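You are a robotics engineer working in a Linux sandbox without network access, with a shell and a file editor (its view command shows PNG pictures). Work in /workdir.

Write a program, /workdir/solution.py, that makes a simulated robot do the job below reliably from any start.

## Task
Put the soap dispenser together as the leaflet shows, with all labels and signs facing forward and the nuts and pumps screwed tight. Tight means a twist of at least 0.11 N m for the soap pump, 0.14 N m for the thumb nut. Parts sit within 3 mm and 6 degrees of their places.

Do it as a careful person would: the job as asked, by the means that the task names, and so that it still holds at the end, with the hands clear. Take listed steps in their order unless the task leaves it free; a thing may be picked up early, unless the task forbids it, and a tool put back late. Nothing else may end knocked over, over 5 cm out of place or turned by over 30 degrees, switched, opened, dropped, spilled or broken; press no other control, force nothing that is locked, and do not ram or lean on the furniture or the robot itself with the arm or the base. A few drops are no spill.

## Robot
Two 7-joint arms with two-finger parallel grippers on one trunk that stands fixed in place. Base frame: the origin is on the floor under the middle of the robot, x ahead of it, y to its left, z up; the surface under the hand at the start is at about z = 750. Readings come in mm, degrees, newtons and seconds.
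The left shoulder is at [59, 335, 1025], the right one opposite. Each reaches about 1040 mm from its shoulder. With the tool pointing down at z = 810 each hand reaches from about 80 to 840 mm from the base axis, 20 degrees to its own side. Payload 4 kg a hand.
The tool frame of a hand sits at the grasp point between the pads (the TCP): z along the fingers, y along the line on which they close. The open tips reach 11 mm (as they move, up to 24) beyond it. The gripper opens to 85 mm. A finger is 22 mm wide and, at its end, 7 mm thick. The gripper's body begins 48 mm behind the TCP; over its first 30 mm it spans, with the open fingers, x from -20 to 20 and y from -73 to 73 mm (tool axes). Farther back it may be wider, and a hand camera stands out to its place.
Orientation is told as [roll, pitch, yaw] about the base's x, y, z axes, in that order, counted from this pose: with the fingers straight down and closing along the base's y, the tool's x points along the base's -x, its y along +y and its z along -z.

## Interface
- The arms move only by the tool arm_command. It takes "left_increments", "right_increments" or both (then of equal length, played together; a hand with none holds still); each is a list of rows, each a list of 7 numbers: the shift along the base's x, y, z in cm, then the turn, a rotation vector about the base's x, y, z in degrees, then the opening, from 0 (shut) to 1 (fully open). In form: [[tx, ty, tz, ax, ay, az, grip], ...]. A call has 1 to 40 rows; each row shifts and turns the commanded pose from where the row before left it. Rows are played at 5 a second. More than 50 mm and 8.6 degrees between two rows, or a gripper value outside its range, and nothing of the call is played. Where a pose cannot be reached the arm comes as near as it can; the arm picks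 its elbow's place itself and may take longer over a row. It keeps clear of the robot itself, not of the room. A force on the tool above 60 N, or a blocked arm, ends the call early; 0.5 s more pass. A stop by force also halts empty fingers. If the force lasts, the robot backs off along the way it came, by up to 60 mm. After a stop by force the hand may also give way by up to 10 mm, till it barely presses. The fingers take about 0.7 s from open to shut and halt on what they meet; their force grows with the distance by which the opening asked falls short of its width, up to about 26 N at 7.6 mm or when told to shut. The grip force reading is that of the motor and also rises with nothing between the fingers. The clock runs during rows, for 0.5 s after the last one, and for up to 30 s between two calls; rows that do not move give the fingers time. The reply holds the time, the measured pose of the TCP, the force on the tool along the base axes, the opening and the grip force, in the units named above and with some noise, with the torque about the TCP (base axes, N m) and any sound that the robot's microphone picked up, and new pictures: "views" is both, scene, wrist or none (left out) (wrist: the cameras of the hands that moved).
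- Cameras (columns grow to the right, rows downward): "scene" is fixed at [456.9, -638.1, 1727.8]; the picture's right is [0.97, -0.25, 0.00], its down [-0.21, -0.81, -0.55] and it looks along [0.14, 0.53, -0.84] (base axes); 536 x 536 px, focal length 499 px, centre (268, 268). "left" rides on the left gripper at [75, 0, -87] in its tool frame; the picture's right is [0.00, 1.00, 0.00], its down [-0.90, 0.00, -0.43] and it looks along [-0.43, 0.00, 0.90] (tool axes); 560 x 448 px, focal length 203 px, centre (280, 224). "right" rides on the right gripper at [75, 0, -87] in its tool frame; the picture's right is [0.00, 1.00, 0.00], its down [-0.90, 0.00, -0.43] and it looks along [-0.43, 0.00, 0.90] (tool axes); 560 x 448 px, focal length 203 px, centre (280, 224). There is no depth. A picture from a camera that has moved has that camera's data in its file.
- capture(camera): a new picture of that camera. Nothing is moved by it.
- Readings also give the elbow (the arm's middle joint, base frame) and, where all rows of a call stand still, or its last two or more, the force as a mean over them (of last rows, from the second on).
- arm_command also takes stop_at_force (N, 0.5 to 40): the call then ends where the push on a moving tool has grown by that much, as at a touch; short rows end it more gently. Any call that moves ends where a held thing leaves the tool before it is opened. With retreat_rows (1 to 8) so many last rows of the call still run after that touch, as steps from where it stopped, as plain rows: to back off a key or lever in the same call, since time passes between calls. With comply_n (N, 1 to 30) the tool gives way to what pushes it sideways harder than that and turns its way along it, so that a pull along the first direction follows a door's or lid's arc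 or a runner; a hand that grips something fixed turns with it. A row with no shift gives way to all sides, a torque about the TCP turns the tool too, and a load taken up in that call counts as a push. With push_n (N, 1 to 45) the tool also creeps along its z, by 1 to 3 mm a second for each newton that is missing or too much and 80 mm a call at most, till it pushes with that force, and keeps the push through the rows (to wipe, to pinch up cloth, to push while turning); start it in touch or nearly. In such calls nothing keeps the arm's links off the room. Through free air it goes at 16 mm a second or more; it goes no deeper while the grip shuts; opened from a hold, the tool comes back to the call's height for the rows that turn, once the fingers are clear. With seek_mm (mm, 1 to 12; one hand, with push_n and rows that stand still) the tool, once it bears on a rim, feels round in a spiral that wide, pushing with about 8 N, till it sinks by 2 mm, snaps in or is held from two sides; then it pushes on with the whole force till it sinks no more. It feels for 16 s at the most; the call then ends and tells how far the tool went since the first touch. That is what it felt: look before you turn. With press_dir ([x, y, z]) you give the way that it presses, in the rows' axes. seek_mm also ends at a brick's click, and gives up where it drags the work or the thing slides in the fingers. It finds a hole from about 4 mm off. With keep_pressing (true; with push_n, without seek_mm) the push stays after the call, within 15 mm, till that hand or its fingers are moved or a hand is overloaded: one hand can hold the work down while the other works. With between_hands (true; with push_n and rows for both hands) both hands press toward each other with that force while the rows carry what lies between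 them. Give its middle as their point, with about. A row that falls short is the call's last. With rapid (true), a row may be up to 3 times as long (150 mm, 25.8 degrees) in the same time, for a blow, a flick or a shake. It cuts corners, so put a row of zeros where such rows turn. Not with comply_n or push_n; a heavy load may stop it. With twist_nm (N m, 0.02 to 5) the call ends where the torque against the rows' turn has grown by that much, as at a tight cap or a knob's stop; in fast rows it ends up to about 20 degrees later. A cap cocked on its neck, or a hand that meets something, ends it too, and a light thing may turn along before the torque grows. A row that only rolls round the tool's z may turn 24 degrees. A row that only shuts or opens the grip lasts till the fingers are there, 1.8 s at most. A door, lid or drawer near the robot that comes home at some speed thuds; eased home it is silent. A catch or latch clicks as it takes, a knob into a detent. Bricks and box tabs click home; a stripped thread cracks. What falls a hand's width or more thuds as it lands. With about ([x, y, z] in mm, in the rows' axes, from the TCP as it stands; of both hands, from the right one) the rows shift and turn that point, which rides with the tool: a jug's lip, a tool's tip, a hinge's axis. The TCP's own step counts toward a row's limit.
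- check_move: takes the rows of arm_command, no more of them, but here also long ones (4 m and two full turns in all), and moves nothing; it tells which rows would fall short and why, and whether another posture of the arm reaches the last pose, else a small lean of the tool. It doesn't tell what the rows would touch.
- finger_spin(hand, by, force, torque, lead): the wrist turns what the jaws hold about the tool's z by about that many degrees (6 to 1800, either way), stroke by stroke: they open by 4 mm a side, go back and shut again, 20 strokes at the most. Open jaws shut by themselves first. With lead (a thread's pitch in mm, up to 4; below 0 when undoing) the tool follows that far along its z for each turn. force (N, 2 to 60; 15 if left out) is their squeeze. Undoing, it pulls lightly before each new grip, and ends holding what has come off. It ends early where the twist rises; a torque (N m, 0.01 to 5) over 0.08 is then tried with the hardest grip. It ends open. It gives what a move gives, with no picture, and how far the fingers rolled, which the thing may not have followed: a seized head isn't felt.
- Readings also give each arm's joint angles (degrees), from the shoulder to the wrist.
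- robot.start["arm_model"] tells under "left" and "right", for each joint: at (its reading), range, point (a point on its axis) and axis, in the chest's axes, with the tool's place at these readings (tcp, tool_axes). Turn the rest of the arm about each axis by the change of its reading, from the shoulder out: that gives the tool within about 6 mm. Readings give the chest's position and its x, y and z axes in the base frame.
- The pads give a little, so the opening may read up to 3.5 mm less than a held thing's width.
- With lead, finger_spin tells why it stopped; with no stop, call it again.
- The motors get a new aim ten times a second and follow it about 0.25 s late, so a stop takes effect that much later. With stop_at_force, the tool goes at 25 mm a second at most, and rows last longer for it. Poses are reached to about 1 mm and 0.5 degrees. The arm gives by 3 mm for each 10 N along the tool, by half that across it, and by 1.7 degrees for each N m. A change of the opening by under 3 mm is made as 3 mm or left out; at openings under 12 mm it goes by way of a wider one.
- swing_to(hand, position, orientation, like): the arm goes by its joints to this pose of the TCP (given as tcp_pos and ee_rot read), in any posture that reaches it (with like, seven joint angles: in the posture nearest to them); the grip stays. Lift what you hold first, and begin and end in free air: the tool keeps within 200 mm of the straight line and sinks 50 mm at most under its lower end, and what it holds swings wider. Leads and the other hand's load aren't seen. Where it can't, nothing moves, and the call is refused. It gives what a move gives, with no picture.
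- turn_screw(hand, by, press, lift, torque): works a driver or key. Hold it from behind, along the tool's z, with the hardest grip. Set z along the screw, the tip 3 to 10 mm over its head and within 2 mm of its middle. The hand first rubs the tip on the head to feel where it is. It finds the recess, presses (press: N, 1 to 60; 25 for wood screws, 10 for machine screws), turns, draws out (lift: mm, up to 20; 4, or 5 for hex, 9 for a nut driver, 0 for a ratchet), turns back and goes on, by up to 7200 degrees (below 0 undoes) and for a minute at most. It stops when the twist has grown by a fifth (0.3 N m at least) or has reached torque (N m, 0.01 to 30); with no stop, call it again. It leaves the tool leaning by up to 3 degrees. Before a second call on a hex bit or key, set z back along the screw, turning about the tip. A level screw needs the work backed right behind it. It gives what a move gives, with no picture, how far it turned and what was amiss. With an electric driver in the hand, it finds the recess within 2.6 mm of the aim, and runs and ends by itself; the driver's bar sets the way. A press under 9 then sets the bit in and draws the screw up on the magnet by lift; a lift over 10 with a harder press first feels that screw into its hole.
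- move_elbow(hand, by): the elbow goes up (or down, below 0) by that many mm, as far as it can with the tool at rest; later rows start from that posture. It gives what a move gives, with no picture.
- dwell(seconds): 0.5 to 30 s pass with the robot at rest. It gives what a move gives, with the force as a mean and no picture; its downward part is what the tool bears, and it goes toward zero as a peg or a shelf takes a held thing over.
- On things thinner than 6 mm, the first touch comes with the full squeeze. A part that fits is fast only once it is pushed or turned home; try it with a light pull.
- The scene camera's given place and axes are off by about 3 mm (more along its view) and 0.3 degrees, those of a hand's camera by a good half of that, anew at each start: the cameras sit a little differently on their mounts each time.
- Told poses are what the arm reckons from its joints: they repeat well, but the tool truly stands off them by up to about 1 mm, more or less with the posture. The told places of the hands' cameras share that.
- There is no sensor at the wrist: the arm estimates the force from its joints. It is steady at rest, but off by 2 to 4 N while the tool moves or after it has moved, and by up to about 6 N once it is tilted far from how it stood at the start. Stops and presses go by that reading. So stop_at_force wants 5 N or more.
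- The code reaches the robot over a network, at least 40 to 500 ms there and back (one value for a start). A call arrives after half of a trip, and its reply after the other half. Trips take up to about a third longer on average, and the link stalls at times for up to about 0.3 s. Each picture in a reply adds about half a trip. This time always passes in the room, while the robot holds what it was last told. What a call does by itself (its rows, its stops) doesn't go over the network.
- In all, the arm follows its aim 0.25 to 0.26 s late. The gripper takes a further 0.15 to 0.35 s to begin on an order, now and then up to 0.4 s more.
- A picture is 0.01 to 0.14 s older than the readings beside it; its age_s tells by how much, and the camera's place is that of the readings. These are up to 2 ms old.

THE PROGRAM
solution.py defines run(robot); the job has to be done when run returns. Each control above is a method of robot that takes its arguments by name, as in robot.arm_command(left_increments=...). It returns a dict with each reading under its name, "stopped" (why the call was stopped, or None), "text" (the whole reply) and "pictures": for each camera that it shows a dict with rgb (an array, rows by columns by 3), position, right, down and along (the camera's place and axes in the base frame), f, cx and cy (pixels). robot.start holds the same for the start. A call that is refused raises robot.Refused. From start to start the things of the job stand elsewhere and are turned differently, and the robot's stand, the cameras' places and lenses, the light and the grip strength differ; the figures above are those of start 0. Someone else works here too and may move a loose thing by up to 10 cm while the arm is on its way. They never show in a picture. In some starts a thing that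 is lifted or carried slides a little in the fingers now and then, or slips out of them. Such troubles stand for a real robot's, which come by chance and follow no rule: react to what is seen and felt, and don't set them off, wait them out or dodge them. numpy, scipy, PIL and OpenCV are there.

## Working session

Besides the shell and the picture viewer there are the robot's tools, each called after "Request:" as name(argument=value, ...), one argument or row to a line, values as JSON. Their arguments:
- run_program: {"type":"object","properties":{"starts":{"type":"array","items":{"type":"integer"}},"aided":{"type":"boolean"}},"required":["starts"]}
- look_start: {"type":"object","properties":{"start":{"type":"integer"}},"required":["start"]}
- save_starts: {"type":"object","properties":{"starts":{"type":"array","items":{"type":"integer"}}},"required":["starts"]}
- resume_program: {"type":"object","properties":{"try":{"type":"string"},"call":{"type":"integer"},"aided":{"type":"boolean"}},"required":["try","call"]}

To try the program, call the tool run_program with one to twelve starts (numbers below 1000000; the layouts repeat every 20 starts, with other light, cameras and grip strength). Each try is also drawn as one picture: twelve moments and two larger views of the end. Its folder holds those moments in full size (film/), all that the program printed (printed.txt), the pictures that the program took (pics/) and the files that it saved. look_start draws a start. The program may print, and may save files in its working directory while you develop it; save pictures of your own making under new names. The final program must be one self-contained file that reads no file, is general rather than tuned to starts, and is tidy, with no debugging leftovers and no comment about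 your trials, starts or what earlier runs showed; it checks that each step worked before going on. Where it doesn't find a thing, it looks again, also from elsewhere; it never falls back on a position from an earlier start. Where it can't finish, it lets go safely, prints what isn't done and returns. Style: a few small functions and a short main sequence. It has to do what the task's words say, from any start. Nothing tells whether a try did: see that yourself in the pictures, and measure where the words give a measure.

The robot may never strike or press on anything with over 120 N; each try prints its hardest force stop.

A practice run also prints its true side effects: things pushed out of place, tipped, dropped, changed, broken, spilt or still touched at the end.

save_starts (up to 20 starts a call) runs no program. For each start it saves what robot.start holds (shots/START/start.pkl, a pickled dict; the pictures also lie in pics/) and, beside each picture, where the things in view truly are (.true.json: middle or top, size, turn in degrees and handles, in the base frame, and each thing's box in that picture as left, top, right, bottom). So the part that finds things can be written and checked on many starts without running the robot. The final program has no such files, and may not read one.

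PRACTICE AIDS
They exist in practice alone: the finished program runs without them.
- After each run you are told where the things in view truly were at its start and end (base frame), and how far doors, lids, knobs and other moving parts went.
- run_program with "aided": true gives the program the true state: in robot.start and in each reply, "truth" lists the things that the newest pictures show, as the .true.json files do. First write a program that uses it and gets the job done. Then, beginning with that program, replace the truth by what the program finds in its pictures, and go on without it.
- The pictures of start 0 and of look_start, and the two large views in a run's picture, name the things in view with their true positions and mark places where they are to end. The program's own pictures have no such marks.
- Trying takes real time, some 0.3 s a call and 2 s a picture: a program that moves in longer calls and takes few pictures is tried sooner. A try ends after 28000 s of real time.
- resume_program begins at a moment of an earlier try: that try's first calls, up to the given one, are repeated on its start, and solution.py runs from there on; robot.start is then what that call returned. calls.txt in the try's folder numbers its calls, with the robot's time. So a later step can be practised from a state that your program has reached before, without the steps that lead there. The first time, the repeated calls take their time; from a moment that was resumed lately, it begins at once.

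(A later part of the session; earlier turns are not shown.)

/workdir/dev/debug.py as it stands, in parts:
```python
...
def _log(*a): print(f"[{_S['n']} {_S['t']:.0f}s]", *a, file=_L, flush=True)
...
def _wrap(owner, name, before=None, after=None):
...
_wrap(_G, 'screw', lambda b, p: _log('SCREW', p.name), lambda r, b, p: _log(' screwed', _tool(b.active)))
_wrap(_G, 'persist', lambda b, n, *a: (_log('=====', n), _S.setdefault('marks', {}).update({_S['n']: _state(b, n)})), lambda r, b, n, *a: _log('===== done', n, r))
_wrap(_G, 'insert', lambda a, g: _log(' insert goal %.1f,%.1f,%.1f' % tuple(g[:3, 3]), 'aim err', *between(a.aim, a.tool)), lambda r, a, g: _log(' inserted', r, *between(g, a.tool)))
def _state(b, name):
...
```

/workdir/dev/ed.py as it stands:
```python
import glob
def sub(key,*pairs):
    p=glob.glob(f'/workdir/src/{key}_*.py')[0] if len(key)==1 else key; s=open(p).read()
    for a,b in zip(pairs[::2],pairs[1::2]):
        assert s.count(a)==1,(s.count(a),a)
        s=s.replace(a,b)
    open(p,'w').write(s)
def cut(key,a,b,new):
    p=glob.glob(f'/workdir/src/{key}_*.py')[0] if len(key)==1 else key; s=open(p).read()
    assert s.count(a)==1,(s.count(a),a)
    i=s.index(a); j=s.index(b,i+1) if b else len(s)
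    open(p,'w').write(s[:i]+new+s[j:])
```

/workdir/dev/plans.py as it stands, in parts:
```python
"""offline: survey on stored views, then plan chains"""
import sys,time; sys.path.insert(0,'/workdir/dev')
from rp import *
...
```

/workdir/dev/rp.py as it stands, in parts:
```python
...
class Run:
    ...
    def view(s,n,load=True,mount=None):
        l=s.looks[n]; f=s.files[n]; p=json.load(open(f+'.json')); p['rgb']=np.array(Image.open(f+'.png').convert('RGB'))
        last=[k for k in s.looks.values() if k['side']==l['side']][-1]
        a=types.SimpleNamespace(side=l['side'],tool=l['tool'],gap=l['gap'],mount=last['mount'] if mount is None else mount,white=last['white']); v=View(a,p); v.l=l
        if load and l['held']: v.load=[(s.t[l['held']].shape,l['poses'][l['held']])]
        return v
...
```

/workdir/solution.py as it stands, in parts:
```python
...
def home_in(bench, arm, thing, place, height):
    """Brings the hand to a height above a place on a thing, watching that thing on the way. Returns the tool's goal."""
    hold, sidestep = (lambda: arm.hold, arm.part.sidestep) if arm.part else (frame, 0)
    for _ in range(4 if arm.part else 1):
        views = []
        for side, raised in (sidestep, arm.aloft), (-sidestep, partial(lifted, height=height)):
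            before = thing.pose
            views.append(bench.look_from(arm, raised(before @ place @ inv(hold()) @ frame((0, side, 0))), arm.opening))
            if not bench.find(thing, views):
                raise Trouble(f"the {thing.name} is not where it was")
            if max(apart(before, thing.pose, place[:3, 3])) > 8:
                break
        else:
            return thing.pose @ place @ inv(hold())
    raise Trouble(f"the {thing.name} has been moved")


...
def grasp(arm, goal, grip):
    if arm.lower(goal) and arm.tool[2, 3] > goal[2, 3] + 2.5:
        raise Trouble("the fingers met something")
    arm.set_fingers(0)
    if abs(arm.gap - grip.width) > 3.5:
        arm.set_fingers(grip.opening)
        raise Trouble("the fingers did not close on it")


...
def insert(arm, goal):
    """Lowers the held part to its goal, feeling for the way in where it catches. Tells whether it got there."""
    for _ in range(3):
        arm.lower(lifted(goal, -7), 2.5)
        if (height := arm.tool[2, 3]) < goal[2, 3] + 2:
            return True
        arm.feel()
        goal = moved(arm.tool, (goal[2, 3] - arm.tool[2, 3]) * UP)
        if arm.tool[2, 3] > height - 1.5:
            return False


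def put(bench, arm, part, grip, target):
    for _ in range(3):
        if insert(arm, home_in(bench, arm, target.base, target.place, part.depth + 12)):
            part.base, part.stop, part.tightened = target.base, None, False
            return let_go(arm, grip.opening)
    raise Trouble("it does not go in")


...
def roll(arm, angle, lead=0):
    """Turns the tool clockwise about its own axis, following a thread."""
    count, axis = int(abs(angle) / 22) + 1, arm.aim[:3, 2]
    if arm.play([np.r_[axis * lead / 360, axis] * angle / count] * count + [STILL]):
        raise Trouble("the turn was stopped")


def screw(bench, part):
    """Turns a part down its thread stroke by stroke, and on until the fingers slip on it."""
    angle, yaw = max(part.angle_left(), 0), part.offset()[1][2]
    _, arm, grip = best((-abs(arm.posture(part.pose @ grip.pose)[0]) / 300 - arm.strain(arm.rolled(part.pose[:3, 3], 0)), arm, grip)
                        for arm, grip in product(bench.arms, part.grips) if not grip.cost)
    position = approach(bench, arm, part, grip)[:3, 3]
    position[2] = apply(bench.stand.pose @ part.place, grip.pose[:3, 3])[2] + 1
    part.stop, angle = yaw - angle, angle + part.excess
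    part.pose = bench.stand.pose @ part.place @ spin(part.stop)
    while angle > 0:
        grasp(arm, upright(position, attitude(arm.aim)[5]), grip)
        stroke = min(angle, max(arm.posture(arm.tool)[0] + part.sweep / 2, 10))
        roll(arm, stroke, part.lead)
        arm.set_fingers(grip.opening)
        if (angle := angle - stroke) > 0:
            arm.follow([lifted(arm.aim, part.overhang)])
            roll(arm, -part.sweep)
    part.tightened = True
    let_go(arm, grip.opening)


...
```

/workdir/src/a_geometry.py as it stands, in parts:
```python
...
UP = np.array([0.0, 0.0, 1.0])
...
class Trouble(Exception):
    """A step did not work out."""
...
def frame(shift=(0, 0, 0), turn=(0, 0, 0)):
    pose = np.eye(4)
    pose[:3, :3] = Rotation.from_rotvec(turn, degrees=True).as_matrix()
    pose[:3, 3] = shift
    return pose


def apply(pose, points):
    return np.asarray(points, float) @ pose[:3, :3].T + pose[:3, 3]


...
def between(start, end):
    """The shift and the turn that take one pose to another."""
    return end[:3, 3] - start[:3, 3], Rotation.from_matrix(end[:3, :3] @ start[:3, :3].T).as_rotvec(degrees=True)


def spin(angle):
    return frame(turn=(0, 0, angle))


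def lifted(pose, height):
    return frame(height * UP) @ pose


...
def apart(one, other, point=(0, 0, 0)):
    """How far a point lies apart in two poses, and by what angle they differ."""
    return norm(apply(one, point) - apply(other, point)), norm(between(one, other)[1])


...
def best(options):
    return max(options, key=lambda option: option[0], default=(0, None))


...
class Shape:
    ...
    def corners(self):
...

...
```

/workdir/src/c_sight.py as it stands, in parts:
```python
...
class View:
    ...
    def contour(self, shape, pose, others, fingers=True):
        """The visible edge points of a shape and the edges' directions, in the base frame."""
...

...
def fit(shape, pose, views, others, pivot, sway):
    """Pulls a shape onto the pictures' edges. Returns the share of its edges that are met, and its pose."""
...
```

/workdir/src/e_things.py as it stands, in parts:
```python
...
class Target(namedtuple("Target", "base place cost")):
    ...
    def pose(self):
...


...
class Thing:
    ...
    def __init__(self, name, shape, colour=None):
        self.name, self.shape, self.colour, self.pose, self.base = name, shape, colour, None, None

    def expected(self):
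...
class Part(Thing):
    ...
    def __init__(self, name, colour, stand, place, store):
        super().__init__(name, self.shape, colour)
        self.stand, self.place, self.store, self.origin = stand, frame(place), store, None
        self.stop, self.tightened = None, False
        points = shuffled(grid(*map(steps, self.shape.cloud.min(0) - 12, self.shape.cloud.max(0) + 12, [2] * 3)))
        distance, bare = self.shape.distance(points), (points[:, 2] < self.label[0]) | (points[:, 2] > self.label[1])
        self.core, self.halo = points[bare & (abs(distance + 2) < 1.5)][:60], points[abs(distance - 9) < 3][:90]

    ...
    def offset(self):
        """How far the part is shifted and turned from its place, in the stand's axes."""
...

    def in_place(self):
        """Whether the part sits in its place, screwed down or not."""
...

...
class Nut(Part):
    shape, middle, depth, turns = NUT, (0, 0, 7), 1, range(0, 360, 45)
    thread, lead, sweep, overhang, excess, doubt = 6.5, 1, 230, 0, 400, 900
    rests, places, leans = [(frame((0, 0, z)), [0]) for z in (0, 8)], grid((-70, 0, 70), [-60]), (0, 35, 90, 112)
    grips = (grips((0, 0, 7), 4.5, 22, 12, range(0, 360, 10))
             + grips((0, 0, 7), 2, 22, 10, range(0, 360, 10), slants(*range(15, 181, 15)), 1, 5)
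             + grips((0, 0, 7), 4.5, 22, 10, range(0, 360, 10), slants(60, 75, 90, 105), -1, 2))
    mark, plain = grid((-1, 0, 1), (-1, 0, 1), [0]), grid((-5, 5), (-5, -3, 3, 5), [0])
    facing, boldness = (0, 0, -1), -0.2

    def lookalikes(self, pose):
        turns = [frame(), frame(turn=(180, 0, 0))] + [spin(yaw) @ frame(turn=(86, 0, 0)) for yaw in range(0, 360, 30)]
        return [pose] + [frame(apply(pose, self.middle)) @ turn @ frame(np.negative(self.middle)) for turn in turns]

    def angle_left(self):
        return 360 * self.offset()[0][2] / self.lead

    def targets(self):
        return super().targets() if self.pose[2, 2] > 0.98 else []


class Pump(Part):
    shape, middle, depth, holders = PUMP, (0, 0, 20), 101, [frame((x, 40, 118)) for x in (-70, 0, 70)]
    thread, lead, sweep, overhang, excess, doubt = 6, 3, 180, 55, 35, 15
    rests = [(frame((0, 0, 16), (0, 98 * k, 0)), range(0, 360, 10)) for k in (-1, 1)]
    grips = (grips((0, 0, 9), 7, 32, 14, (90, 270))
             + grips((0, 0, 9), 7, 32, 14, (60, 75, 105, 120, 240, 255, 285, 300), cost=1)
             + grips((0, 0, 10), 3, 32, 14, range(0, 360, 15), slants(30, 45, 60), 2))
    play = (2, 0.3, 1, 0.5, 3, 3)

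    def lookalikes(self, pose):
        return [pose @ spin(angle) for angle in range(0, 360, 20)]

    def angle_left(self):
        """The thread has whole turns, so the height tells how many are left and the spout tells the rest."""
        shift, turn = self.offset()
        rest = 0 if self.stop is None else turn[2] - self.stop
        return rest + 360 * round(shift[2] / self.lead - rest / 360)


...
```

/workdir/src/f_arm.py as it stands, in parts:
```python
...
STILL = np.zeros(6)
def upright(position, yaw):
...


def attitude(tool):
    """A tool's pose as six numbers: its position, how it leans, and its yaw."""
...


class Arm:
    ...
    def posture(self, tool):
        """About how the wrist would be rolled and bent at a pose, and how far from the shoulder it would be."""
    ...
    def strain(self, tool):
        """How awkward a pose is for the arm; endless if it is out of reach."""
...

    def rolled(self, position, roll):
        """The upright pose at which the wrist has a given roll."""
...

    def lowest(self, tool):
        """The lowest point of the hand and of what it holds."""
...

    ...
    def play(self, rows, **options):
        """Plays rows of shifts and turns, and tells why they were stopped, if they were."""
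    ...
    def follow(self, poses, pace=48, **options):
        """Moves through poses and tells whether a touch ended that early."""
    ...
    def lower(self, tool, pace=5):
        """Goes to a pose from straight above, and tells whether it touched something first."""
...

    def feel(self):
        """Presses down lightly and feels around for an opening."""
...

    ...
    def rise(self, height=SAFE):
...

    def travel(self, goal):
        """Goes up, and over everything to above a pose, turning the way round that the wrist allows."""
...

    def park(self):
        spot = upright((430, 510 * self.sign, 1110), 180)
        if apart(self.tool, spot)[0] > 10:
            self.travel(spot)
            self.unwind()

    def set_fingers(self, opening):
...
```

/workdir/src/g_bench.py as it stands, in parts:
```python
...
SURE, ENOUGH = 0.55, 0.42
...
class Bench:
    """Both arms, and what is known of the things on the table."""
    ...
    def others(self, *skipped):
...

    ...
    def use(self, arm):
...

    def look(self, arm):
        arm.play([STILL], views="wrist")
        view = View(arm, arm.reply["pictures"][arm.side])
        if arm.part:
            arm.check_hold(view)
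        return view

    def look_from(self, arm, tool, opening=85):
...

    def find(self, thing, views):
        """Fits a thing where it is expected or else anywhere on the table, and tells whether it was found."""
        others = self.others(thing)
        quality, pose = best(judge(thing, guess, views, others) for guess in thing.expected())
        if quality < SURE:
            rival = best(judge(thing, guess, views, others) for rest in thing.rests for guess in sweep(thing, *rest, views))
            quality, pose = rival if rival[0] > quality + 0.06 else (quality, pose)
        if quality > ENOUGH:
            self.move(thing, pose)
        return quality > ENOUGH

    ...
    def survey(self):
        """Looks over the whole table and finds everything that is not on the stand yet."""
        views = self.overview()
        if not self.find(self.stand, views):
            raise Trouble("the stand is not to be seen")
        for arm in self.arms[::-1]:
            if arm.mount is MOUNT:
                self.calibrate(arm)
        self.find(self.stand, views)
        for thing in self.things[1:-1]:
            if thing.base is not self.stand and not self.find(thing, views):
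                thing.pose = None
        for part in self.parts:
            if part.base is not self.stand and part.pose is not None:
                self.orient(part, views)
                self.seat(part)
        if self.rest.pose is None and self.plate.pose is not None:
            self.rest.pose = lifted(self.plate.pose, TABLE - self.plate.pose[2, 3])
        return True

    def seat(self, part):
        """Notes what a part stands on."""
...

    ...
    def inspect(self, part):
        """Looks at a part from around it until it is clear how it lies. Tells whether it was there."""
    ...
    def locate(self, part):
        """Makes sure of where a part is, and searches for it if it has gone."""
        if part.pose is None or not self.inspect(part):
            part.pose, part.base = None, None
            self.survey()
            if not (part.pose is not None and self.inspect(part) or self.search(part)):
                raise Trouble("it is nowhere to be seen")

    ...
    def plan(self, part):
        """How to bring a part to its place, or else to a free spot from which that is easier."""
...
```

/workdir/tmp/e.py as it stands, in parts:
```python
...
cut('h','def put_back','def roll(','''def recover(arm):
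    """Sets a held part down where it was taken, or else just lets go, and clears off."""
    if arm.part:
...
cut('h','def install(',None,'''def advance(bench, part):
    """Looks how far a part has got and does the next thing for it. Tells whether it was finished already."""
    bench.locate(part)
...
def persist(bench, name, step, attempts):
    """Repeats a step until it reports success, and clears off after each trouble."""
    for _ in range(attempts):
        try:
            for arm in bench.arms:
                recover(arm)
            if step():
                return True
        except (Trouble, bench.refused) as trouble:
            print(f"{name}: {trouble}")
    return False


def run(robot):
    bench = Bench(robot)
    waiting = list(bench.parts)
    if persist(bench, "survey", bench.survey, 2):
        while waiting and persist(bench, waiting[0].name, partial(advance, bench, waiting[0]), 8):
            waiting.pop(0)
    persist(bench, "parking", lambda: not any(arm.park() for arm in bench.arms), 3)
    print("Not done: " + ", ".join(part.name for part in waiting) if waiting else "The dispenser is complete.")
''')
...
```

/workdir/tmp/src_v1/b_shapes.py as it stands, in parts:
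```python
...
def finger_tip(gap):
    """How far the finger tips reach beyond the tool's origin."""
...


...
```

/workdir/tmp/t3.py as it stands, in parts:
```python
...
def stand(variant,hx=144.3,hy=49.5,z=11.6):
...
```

```bash
cd /workdir && cat > src/h_job.py <<'EOF'


# ---------------------------------------------------------------- the job

def home_in(bench, arm, thing, place, height):
    """Brings the hand to a height above a place on a thing, watching that thing on the way. Returns the tool's goal."""
    hold, sidestep = (lambda: arm.hold, arm.part.sidestep) if arm.part else (frame, 0)
    for _ in range(4 if arm.part else 1):
        views = []
        for side, raised in (sidestep, arm.aloft), (-sidestep, partial(lifted, height=height)):
            before = thing.pose
            views.append(bench.look_from(arm, raised(before @ place @ inv(hold()) @ frame((0, side, 0))), arm.opening))
            if bench.in_sight(thing, views) and not bench.find(thing, views):
                raise Trouble(f"the {thing.name} is not where it was")
            if max(apart(before, thing.pose, place[:3, 3])) > 8:
                break
        else:
            return thing.pose @ place @ inv(hold())
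    raise Trouble(f"the {thing.name} has been moved")


def approach(bench, arm, part, grip, guide):
    """Brings the open hand closely over a part, steering by the part itself or by its base. Returns the tool's goal."""
    bench.use(arm).set_fingers(grip.opening)
    tool, top = part.pose @ grip.pose, apply(part.pose, part.shape.corners)[:, 2].max()
    return home_in(bench, arm, guide, inv(guide.pose) @ tool, top + 15 - arm.lowest(tool)[2])


def grasp(arm, goal, grip):
    if arm.lower(goal) and arm.tool[2, 3] > goal[2, 3] + 2.5:
        raise Trouble("the fingers met something")
    arm.set_fingers(0)
    if abs(arm.gap - grip.width) > 3.5:
        arm.set_fingers(grip.opening)
        raise Trouble("the fingers did not close on it")


def pick(bench, arm, part, grip):
    grasp(arm, approach(bench, arm, part, grip, part), grip)
    arm.hold = inv(arm.tool) @ part.pose
    arm.hold[1, 3] -= apply(arm.hold, part.middle)[1]
    arm.part, arm.width, part.origin, part.base = part, arm.gap, part.pose, None
    arm.follow([lifted(arm.aim, part.depth + 6)], 8)


def let_go(arm, opening):
    arm.part = None
    arm.set_fingers(opening)
    arm.follow([lifted(arm.aim, 25)], 8)


def insert(arm, goal, feels):
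    """Lowers the held part to its goal, feeling for the way in where it catches. Tells whether it got there."""
    enough = goal[2, 3] + min(2 + arm.part.depth / 4, 4.5)
    arm.lower(lifted(goal, -7), 2.5)
    while (height := arm.tool[2, 3]) > enough and (feels := feels - 1) >= 0:
        arm.feel()
        if arm.tool[2, 3] > height - 1.5:
            break
        arm.lower(lifted(arm.tool, goal[2, 3] - 7 - arm.tool[2, 3]), 2.5)
    return arm.tool[2, 3] <= enough


def put(bench, arm, part, grip, target):
    for feels in range(3):
        if insert(arm, home_in(bench, arm, target.base, target.place, part.depth + 12), feels):
            part.base = target.base
            return let_go(arm, grip.opening)
    raise Trouble("it does not go in")


def recover(arm):
    """Sets a held part down where it was taken, or else just lets go, and clears off."""
    if arm.part:
        goal = arm.part.origin @ inv(arm.hold)
        arm.travel(goal)
        arm.lower(lifted(goal, -10))
    if arm.opening == 0:
        let_go(arm, min(arm.gap + 12, 85))
    arm.rise()


def roll(arm, angle, lead=0):
    """Turns the tool clockwise about its own axis, following a thread."""
    count, axis = int(abs(angle) / 22) + 1, arm.aim[:3, 2]
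    if arm.play([np.r_[axis * lead / 360, axis] * angle / count] * count + [STILL]):
        raise Trouble("the turn was stopped")


def clinch(arm, top, force):
    """Turns a nut on with the shut finger tips pressed on its top, which twists harder than a grip can."""
    arm.set_fingers(0)
    roll(arm, arm.posture(arm.tool)[0] - 70)
    arm.follow([upright(top + (finger_tip(0) + 3) * UP, attitude(arm.aim)[5])], 8)
    if arm.play([STILL] * 5, push_n=force) or arm.play([np.r_[0, 0, 0, -10 * UP]] * 14 + [STILL], push_n=force):
        raise Trouble("the last turn was stopped")
    arm.rise()


def screw(bench, part):
    """Turns a part down its thread stroke by stroke, and on until the fingers slip on it."""
    angle, yaw = max(part.angle_left(), 0), part.offset()[1][2]
    _, arm, grip = best((-abs(arm.posture(part.pose @ grip.pose)[0]) / 300 - arm.strain(arm.rolled(part.pose[:3, 3], 0)), arm, grip)
                        for arm, grip in product(bench.arms, part.grips) if not grip.cost)
    position = approach(bench, arm, part, grip, bench.stand)[:3, 3]
    position[2] = apply(bench.stand.pose @ part.place, grip.pose[:3, 3])[2] + 1
    part.stop, angle = yaw - angle, angle + part.excess
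    part.pose = bench.stand.pose @ part.place @ spin(part.stop)
    while angle > 0:
        grasp(arm, upright(position, attitude(arm.aim)[5]), grip)
        stroke = min(angle, max(arm.posture(arm.tool)[0] + part.sweep / 2, 10))
        roll(arm, stroke, part.lead)
        arm.set_fingers(grip.opening)
        if (angle := angle - stroke) > 0:
            arm.follow([lifted(arm.aim, part.overhang)])
            roll(arm, -part.sweep)
    let_go(arm, grip.opening)
    if part.press:
        clinch(arm, apply(part.pose, part.shape.corners[:, 2].max() * UP), part.press)
    part.tightened = True


def advance(bench, part):
    """Looks how far a part has got and does the next thing for it. Tells whether it was finished already."""
    bench.locate(part)
    if not (part.tightened or part.in_place()):
        arm, grip, target = bench.plan(part)
        pick(bench, arm, part, grip)
        put(bench, arm, part, grip, target)
    elif part.thread and not (part.tightened and abs(part.angle_left()) < part.doubt):
        screw(bench, part)
    else:
        return True


def persist(bench, name, step):
    """Repeats a step until it reports success or has gone wrong three times, and clears off in between."""
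    troubles = 0
    for _ in range(8):
        try:
            for arm in bench.arms:
                recover(arm)
            if step():
                return True
        except (Trouble, bench.refused) as trouble:
            print(f"{name}: {trouble}")
            if (troubles := troubles + 1) == 3:
                break
    return False


def assemble(bench):
    """Works through the leaflet's steps; within a step a stubborn part waits for the others. Returns what is left."""
    waiting = list(bench.parts)
    for kind in Bottle, Plate, Nut, Pump, Sign:
        for part in 4 * bench.parts:
            if isinstance(part, kind) and part in waiting and persist(bench, part.name, partial(advance, bench, part)):
                waiting.remove(part)
        if any(isinstance(part, kind) for part in waiting):
            break
    return waiting


def run(robot):
    bench = Bench(robot)
    waiting = assemble(bench) if persist(bench, "survey", bench.survey) else bench.parts
    persist(bench, "parking", bench.park)
    print("Not done: " + ", ".join(part.name for part in waiting) if waiting else "The dispenser is complete.")
EOF
cat > tmp/e1.py <<'EOF'
import sys; sys.path.insert(0,'/workdir/dev')
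from ed import *
sub('g','''    def look(self, arm):''','''    def park(self):
        for arm in self.arms:
            arm.park()
        return True

    def look(self, arm):''',
'''    def find(self, thing, views):''','''    def in_sight(self, thing, views):
        """Whether enough of a thing should show for a fit."""
        count = sum(len(view.contour(thing.shape, thing.pose, self.others(thing))[0]) for view in views)
        return count > (25 if thing.loose else 100)

    def find(self, thing, views):''',
'if quality < SURE:','if quality < SURE and not thing.tightened:',
'''        self.seat(part)
        return True

    def search''','''        self.seat(part)
        return len(views) > 1

    def search''',
'if part.pose is None or not self.inspect(part):','if part.pose is None or not (self.inspect(part) or part.tightened):')
sub('e','''self.name, self.shape, self.colour, self.pose, self.base = name, shape, colour, None, None
''','''self.name, self.shape, self.colour = name, shape, colour
        self.pose, self.base, self.tightened = None, None, False
''','''        self.stand, self.place, self.store, self.origin = stand, frame(place), store, None
        self.stop, self.tightened = None, False
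''','''        self.stand, self.place, self.store, self.origin, self.stop = stand, frame(place), store, None, None
''','thread, lead, sweep, overhang, excess, doubt = 6.5, 1, 230, 0, 400, 900','thread, lead, sweep, overhang, excess, doubt, press = 6.5, 1, 230, 0, 400, 900, 22',
'thread, lead, sweep, overhang, excess, doubt = 6, 3, 180, 55, 35, 15','thread, lead, sweep, overhang, excess, doubt, press = 6, 3, 180, 55, 35, 15, 0')
sub('h','part.base = target.base','part.base, part.stop = target.base, None')
sub('/workdir/dev/debug.py',"lambda a, g: _log(' insert goal","lambda a, g, n: _log(' insert goal","lambda r, a, g: _log(' inserted'","lambda r, a, g, n: _log(' inserted'",
"_wrap(_G, 'persist'","_wrap(_G, 'clinch', lambda a, t, f: _log(' clinch', t))\n_wrap(_G, 'persist'")
EOF
sleep 120; cat tmp/o1 tmp/o2
```

```text
20 right thumb nut err [-1.27  3.23  3.78] tilt 85/86
20 left thumb nut right grip 2.5 room 1.5 1.5 strain 0.1 0.5 -> stand lean [-22.9  -19.38] [ -0.44 -30.  ] -125.0,16.0,132.5 y180.0 t0.0 1.9s
20 right thumb nut right grip 2.8 room 3.5 1.5 strain 1.1 0.8 -> pump board lean [9.05 3.51] [ 28.69 -27.88] 72.8,-62.8,14.3 y-134.3 t35.0 1.0s
22 body wash refill left grip 5.8 room 0.5 0.5 strain 0.9 1.1 -> refill board lean [ 0.47 14.99] [-75.   -0.3] 0.0,50.0,8.0 y90.0 t0.0 0.7s
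22 right thumb nut right grip 2.5 room 1.5 1.5 strain 0.7 0.0 -> stand lean [10.73 28.01] [-29.28  -6.54] 125.0,16.0,132.5 y-135.0 t0.0 2.6s
22 shampoo sign left grip 0.0 room 3.5 3.5 strain 0.6 1.8 -> refill board lean [0. 0.] [0. 0.] 0.0,-75.0,8.0 y180.0 t0.0 0.2s
22 body wash sign left grip 0.0 room 1.5 1.5 strain 0.6 0.6 -> refill board lean [0. 0.] [0. 0.] 72.0,-75.0,8.0 y0.0 t0.0 0.7s
23 body wash sign left grip 0.0 room 1.5 1.5 strain 0.6 0.3 -> refill board lean [ 0. -0.] [-0. -0.] 72.0,-75.0,8.0 y0.0 t0.0 1.2s
24 shampoo refill right grip 10.5 room 6.5 1.5 strain 1.2 0.2 -> stand lean [14.1  12.63] [-28.47 -69.39] -70.0,16.0,12.0 y0.0 t0.0 0.3s
24 shampoo sign left grip 0.0 room 3.5 3.5 strain 0.3 1.9 -> refill board lean [0. 0.] [ 0. -0.] 0.0,-75.0,8.0 y180.0 t0.0 0.3s
24 conditioner sign left grip 0.0 room 1.5 1.5 strain 0.3 1.5 -> refill board lean [0. 0.] [ 0. -0.] 72.0,-75.0,8.0 y180.0 t0.0 0.6s
25 body wash sign err [-0.64 -0.52 -0.89] tilt 3/0
25 right thumb nut left grip 4.0 room 6.5 1.5 strain 1.2 0.9 -> stand lean [ 11.09 -58.97] [ 19.52 -56.74] 125.0,16.0,132.5 y90.0 t0.0 2.3s
26 right thumb nut err [ 0.66  0.74 -0.89] tilt 77/0
26 shampoo refill left grip 8.2 room 6.5 1.5 strain 0.1 1.8 -> refill board lean [0. 0.] [-63.57 -63.71] 75.0,0.0,8.0 y135.0 t0.0 1.7s
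26 right thumb nut right grip 4.8 room 31.5 1.5 strain 0.2 0.4 -> pump board lean [-8.93  2.86] [-39.21 -10.81] 66.0,-60.0,14.3 y89.6 t35.0 0.5s
26 shampoo sign left grip 0.0 room 3.5 3.5 strain 0.3 1.7 -> refill board lean [0. 0.] [-0. -0.] 0.0,-75.0,8.0 y180.0 t0.0 0.2s
26 body wash sign left grip 0.0 room 1.5 1.5 strain 0.3 0.3 -> refill board lean [0. 0.] [-0. -0.] 72.0,-75.0,8.0 y0.0 t0.0 0.7s
27 body wash sign left grip 1.2 room 1.5 1.5 strain 0.2 0.1 -> refill board lean [ 0.02 24.  ] [ 0.02 24.  ] 72.0,-75.0,8.0 y0.0 t0.0 1.1s
28 body wash sign left grip 0.0 room 1.5 1.5 strain 0.3 0.2 -> refill board lean [0. 0.] [ 0. -0.] 72.0,-75.0,8.0 y0.0 t0.0 1.2s
30 left thumb nut err [-0.15 -2.71 -2.62] tilt 0/27
30 right thumb nut err [ 0.47 -1.25  0.07] tilt 90/86
30 left thumb nut left grip 3.2 room 3.5 1.5 strain 0.7 0.8 -> stand lean [-44.34   7.66] [ 26.72 -36.21] -125.0,16.0,132.5 y-135.0 t0.0 2.1s
30 right thumb nut right grip 2.8 room 3.5 1.5 strain 1.2 0.0 -> pump board lean [14.96  1.03] [40.    0.02] 74.0,-60.0,14.3 y-90.0 t35.0 0.9s
30 body wash sign left grip 0.0 room 1.5 1.5 strain 0.6 0.9 -> refill board lean [-0. -0.] [ 0. -0.] 72.0,-75.0,8.0 y180.0 t0.0 1.8s
31 right thumb nut right grip 2.5 room 3.5 1.5 strain 0.9 0.1 -> stand lean [-23.24 -18.98] [-17.98  24.02] 125.0,16.0,132.5 y45.0 t0.0 5.0s
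31 body wash sign left grip 1.2 room 1.5 1.5 strain 0.2 0.0 -> refill board lean [-0.02 24.  ] [-0.03 24.  ] 72.0,-75.0,8.0 y0.0 t0.0 2.2s
32 right thumb nut err [ 4.38 -0.02 -1.08] tilt 90/86
32 shampoo refill right grip 10.5 room 1.5 1.5 strain 0.0 0.0 -> refill board lean [15.    0.22] [75.  -0.2] 75.0,50.0,8.0 y90.0 t0.0 1.7s
32 right thumb nut right grip 5.5 room 3.5 1.5 strain 1.3 1.8 -> pump board lean [-10.    -0.15] [ 52.76 -17.57] 74.0,-60.0,14.3 y-90.0 t35.0 0.7s
32 right thumb nut right grip 1.8 room 1.5 1.5 strain 1.3 0.4 -> pump board lean [-20.37  -0.41] [20.37  0.41] 66.0,-60.0,14.3 y90.0 t35.0 3.0s
32 body wash sign left grip 1.2 room 1.5 1.5 strain 0.2 0.1 -> refill board lean [ 0.41 24.  ] [ 0.06 24.  ] 72.0,-75.0,8.0 y0.0 t0.0 1.6s
33 shampoo sign err [ 1.52 -4.71  2.67] tilt 0/0
33 left thumb nut right grip 1.8 room 1.5 1.5 strain 1.0 1.0 -> stand lean [ 5.18 14.08] [ -4.75 -14.23] -125.0,16.0,132.5 y-90.0 t0.0 2.5s
33 shampoo sign left grip 1.2 room 31.5 3.5 strain 0.1 1.0 -> refill board lean [-0.58 23.99] [  0.01 -24.  ] 0.0,-75.0,8.0 y180.0 t0.0 0.2s
34 leaflet err [-1.29 -2.31 -0.  ] tilt 0/0
34 conditioner sign left grip 0.0 room 1.5 1.5 strain 0.9 0.0 -> refill board lean [ 0. -0.] [-0.  0.] 72.0,-75.0,8.0 y180.0 t0.0 0.8s
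36 body wash refill left grip 3.5 room 1.5 3.5 strain 0.4 0.3 -> stand lean [-29.95  -1.66] [-29.34  -6.26] 70.0,16.0,12.0 y0.0 t0.0 1.0s
36 right thumb nut right grip 1.8 room 6.5 1.5 strain 0.9 0.2 -> stand lean [-0.03 15.  ] [-14.67  -3.13] 125.0,16.0,132.5 y180.0 t0.0 2.1s
37 shampoo sign left grip 0.0 room 3.5 3.5 strain 2.1 1.1 -> refill board lean [0. 0.] [ 0. -0.] 0.0,-75.0,8.0 y180.0 t0.0 0.3s
37 body wash sign left grip 0.0 room 1.5 1.5 strain 1.0 1.7 -> refill board lean [0. 0.] [ 0. -0.] 72.0,-75.0,8.0 y180.0 t0.0 0.8s
38 shampoo sign left grip 0.0 room 3.5 3.5 strain 0.3 1.9 -> refill board lean [0. 0.] [-0. -0.] 0.0,-75.0,8.0 y180.0 t0.0 0.2s
39 right thumb nut right grip 2.5 room 1.5 1.5 strain 0.8 0.0 -> stand lean [14.84 26.07] [28.66  8.86] 125.0,16.0,132.5 y45.0 t0.0 3.1s
39 shampoo sign left grip 0.0 room 3.5 3.5 strain 0.3 1.7 -> refill board lean [0. 0.] [ 0. -0.] 0.0,-75.0,8.0 y180.0 t0.0 0.2s
39 body wash sign left grip 0.0 room 1.5 1.5 strain 0.3 0.3 -> refill board lean [0. 0.] [ 0. -0.] 72.0,-75.0,8.0 y0.0 t0.0 1.3s
```

```bash
cd /workdir && ls && ls tmp dev && wc -l src/* && cat tmp/e1.py && cat /tmp/bash_jobs.1000/f61697ea42d1/stdout /tmp/bash_jobs.1000/f61697ea42d1/stderr
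```

```text
build.sh
data
dev
pics
runs
shots
solution.py
src
start0
tmp
dev:
base.py
collect.py
debug.py
ed.py
exp1.py
exp2.py
exp3.py
fit0.py
mkresume.py
off.py
offset.py
plans.py
rp.py
seg.sh
sum.sh
tools.py
topmap.py

tmp:
DH.pkl
P0.pkl
a.png
b.png
c.png
c1.py
c2.py
c3.py
c4.py
debug.txt
e.py
e1.py
f1.py
f2.py
f3.py
k1.py
k10.py
k11.py
k12.py
k13.py
k2.py
k3.py
k4.py
k5.py
k6.py
k7.py
k8.py
k9.py
lay.py
m.py
mont.py
mounts.pkl
o1
o2
p1.py
p2.py
p3.py
q.py
r1.py
s0.png
scenes0.png
scenes12.png
scenes18.png
scenes6.png
signs.pkl
signs.py
signs2.py
signs3.py
src_v1
survey20.pkl
survey21.pkl
survey22.pkl
survey23.pkl
survey24.pkl
survey25.pkl
survey26.pkl
survey27.pkl
survey28.pkl
survey29.pkl
survey30.pkl
survey31.pkl
survey32.pkl
survey33.pkl
survey34.pkl
survey35.pkl
survey36.pkl
survey37.pkl
survey38.pkl
survey39.pkl
t1.py
t2.py
t3.py
t4.py
t5.py
tab.py
v1.py
v2.py
v3.py
  177 src/a_geometry.py
   74 src/b_shapes.py
  138 src/c_sight.py
   85 src/d_find.py
  177 src/e_things.py
  161 src/f_arm.py
  208 src/g_bench.py
  168 src/h_job.py
 1188 total
import sys; sys.path.insert(0,'/workdir/dev')
from ed import *
sub('g','''    def look(self, arm):''','''    def park(self):
        for arm in self.arms:
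            arm.park()
        return True

    def look(self, arm):''',
'''    def find(self, thing, views):''','''    def in_sight(self, thing, views):
        """Whether enough of a thing should show for a fit."""
        count = sum(len(view.contour(thing.shape, thing.pose, self.others(thing))[0]) for view in views)
        return count > (25 if thing.loose else 100)

    def find(self, thing, views):''',
'if quality < SURE:','if quality < SURE and not thing.tightened:',
'''        self.seat(part)
        return True

    def search''','''        self.seat(part)
        return len(views) > 1

    def search''',
'if part.pose is None or not self.inspect(part):','if part.pose is None or not (self.inspect(part) or part.tightened):')
sub('e','''self.name, self.shape, self.colour, self.pose, self.base = name, shape, colour, None, None
''','''self.name, self.shape, self.colour = name, shape, colour
        self.pose, self.base, self.tightened = None, None, False
''','''        self.stand, self.place, self.store, self.origin = stand, frame(place), store, None
        self.stop, self.tightened = None, False
''','''        self.stand, self.place, self.store, self.origin, self.stop = stand, frame(place), store, None, None
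''','thread, lead, sweep, overhang, excess, doubt = 6.5, 1, 230, 0, 400, 900','thread, lead, sweep, overhang, excess, doubt, press = 6.5, 1, 230, 0, 400, 900, 22',
'thread, lead, sweep, overhang, excess, doubt = 6, 3, 180, 55, 35, 15','thread, lead, sweep, overhang, excess, doubt, press = 6, 3, 180, 55, 35, 15, 0')
sub('h','part.base = target.base','part.base, part.stop = target.base, None')
sub('/workdir/dev/debug.py',"lambda a, g: _log(' insert goal","lambda a, g, n: _log(' insert goal","lambda r, a, g: _log(' inserted'","lambda r, a, g, n: _log(' inserted'",
"_wrap(_G, 'persist'","_wrap(_G, 'clinch', lambda a, t, f: _log(' clinch', t))\n_wrap(_G, 'persist'")
20 right thumb nut err [-1.27  3.23  3.78] tilt 85/86
20 left thumb nut right grip 2.5 room 1.5 1.5 strain 0.1 0.5 -> stand lean [-22.9  -19.38] [ -0.44 -30.  ] -125.0,16.0,132.5 y180.0 t0.0 1.9s
20 right thumb nut right grip 2.8 room 3.5 1.5 strain 1.1 0.8 -> pump board lean [9.05 3.51] [ 28.69 -27.88] 72.8,-62.8,14.3 y-134.3 t35.0 1.0s
22 body wash refill left grip 5.8 room 0.5 0.5 strain 0.9 1.1 -> refill board lean [ 0.47 14.99] [-75.   -0.3] 0.0,50.0,8.0 y90.0 t0.0 0.7s
22 right thumb nut right grip 2.5 room 1.5 1.5 strain 0.7 0.0 -> stand lean [10.73 28.01] [-29.28  -6.54] 125.0,16.0,132.5 y-135.0 t0.0 2.6s
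22 shampoo sign left grip 0.0 room 3.5 3.5 strain 0.6 1.8 -> refill board lean [0. 0.] [0. 0.] 0.0,-75.0,8.0 y180.0 t0.0 0.2s
22 body wash sign left grip 0.0 room 1.5 1.5 strain 0.6 0.6 -> refill board lean [0. 0.] [0. 0.] 72.0,-75.0,8.0 y0.0 t0.0 0.7s
23 body wash sign left grip 0.0 room 1.5 1.5 strain 0.6 0.3 -> refill board lean [ 0. -0.] [-0. -0.] 72.0,-75.0,8.0 y0.0 t0.0 1.2s
24 shampoo refill right grip 10.5 room 6.5 1.5 strain 1.2 0.2 -> stand lean [14.1  12.63] [-28.47 -69.39] -70.0,16.0,12.0 y0.0 t0.0 0.3s
24 shampoo sign left grip 0.0 room 3.5 3.5 strain 0.3 1.9 -> refill board lean [0. 0.] [ 0. -0.] 0.0,-75.0,8.0 y180.0 t0.0 0.3s
24 conditioner sign left grip 0.0 room 1.5 1.5 strain 0.3 1.5 -> refill board lean [0. 0.] [ 0. -0.] 72.0,-75.0,8.0 y180.0 t0.0 0.6s
25 body wash sign err [-0.64 -0.52 -0.89] tilt 3/0
25 right thumb nut left grip 4.0 room 6.5 1.5 strain 1.2 0.9 -> stand lean [ 11.09 -58.97] [ 19.52 -56.74] 125.0,16.0,132.5 y90.0 t0.0 2.3s
26 right thumb nut err [ 0.66  0.74 -0.89] tilt 77/0
26 shampoo refill left grip 8.2 room 6.5 1.5 strain 0.1 1.8 -> refill board lean [0. 0.] [-63.57 -63.71] 75.0,0.0,8.0 y135.0 t0.0 1.7s
26 right thumb nut right grip 4.8 room 31.5 1.5 strain 0.2 0.4 -> pump board lean [-8.93  2.86] [-39.21 -10.81] 66.0,-60.0,14.3 y89.6 t35.0 0.5s
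26 shampoo sign left grip 0.0 room 3.5 3.5 strain 0.3 1.7 -> refill board lean [0. 0.] [-0. -0.] 0.0,-75.0,8.0 y180.0 t0.0 0.2s
26 body wash sign left grip 0.0 room 1.5 1.5 strain 0.3 0.3 -> refill board lean [0. 0.] [-0. -0.] 72.0,-75.0,8.0 y0.0 t0.0 0.7s
27 body wash sign left grip 1.2 room 1.5 1.5 strain 0.2 0.1 -> refill board lean [ 0.02 24.  ] [ 0.02 24.  ] 72.0,-75.0,8.0 y0.0 t0.0 1.1s
28 body wash sign left grip 0.0 room 1.5 1.5 strain 0.3 0.2 -> refill board lean [0. 0.] [ 0. -0.] 72.0,-75.0,8.0 y0.0 t0.0 1.2s
30 left thumb nut err [-0.15 -2.71 -2.62] tilt 0/27
30 right thumb nut err [ 0.47 -1.25  0.07] tilt 90/86
30 left thumb nut left grip 3.2 room 3.5 1.5 strain 0.7 0.8 -> stand lean [-44.34   7.66] [ 26.72 -36.21] -125.0,16.0,132.5 y-135.0 t0.0 2.1s
30 right thumb nut right grip 2.8 room 3.5 1.5 strain 1.2 0.0 -> pump board lean [14.96  1.03] [40.    0.02] 74.0,-60.0,14.3 y-90.0 t35.0 0.9s
30 body wash sign left grip 0.0 room 1.5 1.5 strain 0.6 0.9 -> refill board lean [-0. -0.] [ 0. -0.] 72.0,-75.0,8.0 y180.0 t0.0 1.8s
31 right thumb nut right grip 2.5 room 3.5 1.5 strain 0.9 0.1 -> stand lean [-23.24 -18.98] [-17.98  24.02] 125.0,16.0,132.5 y45.0 t0.0 5.0s
31 body wash sign left grip 1.2 room 1.5 1.5 strain 0.2 0.0 -> refill board lean [-0.02 24.  ] [-0.03 24.  ] 72.0,-75.0,8.0 y0.0 t0.0 2.2s
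32 right thumb nut err [ 4.38 -0.02 -1.08] tilt 90/86
32 shampoo refill right grip 10.5 room 1.5 1.5 strain 0.0 0.0 -> refill board lean [15.    0.22] [75.  -0.2] 75.0,50.0,8.0 y90.0 t0.0 1.7s
32 right thumb nut right grip 5.5 room 3.5 1.5 strain 1.3 1.8 -> pump board lean [-10.    -0.15] [ 52.76 -17.57] 74.0,-60.0,14.3 y-90.0 t35.0 0.7s
32 right thumb nut right grip 1.8 room 1.5 1.5 strain 1.3 0.4 -> pump board lean [-20.37  -0.41] [20.37  0.41] 66.0,-60.0,14.3 y90.0 t35.0 3.0s
32 body wash sign left grip 1.2 room 1.5 1.5 strain 0.2 0.1 -> refill board lean [ 0.41 24.  ] [ 0.06 24.  ] 72.0,-75.0,8.0 y0.0 t0.0 1.6s
33 shampoo sign err [ 1.52 -4.71  2.67] tilt 0/0
33 left thumb nut right grip 1.8 room 1.5 1.5 strain 1.0 1.0 -> stand lean [ 5.18 14.08] [ -4.75 -14.23] -125.0,16.0,132.5 y-90.0 t0.0 2.5s
33 shampoo sign left grip 1.2 room 31.5 3.5 strain 0.1 1.0 -> refill board lean [-0.58 23.99] [  0.01 -24.  ] 0.0,-75.0,8.0 y180.0 t0.0 0.2s
34 leaflet err [-1.29 -2.31 -0.  ] tilt 0/0
34 conditioner sign left grip 0.0 room 1.5 1.5 strain 0.9 0.0 -> refill board lean [ 0. -0.] [-0.  0.] 72.0,-75.0,8.0 y180.0 t0.0 0.8s
36 body wash refill left grip 3.5 room 1.5 3.5 strain 0.4 0.3 -> stand lean [-29.95  -1.66] [-29.34  -6.26] 70.0,16.0,12.0 y0.0 t0.0 1.0s
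36 right thumb nut right grip 1.8 room 6.5 1.5 strain 0.9 0.2 -> stand lean [-0.03 15.  ] [-14.67  -3.13] 125.0,16.0,132.5 y180.0 t0.0 2.1s
37 shampoo sign left grip 0.0 room 3.5 3.5 strain 2.1 1.1 -> refill board lean [0. 0.] [ 0. -0.] 0.0,-75.0,8.0 y180.0 t0.0 0.3s
37 body wash sign left grip 0.0 room 1.5 1.5 strain 1.0 1.7 -> refill board lean [0. 0.] [ 0. -0.] 72.0,-75.0,8.0 y180.0 t0.0 0.8s
38 shampoo sign left grip 0.0 room 3.5 3.5 strain 0.3 1.9 -> refill board lean [0. 0.] [-0. -0.] 0.0,-75.0,8.0 y180.0 t0.0 0.2s
39 right thumb nut right grip 2.5 room 1.5 1.5 strain 0.8 0.0 -> stand lean [14.84 26.07] [28.66  8.86] 125.0,16.0,132.5 y45.0 t0.0 3.1s
39 shampoo sign left grip 0.0 room 3.5 3.5 strain 0.3 1.7 -> refill board lean [0. 0.] [ 0. -0.] 0.0,-75.0,8.0 y180.0 t0.0 0.2s
39 body wash sign left grip 0.0 room 1.5 1.5 strain 0.3 0.3 -> refill board lean [0. 0.] [ 0. -0.] 72.0,-75.0,8.0 y0.0 t0.0 1.3s

real	11m26.911s
user	17m11.721s
sys	0m2.208s
```

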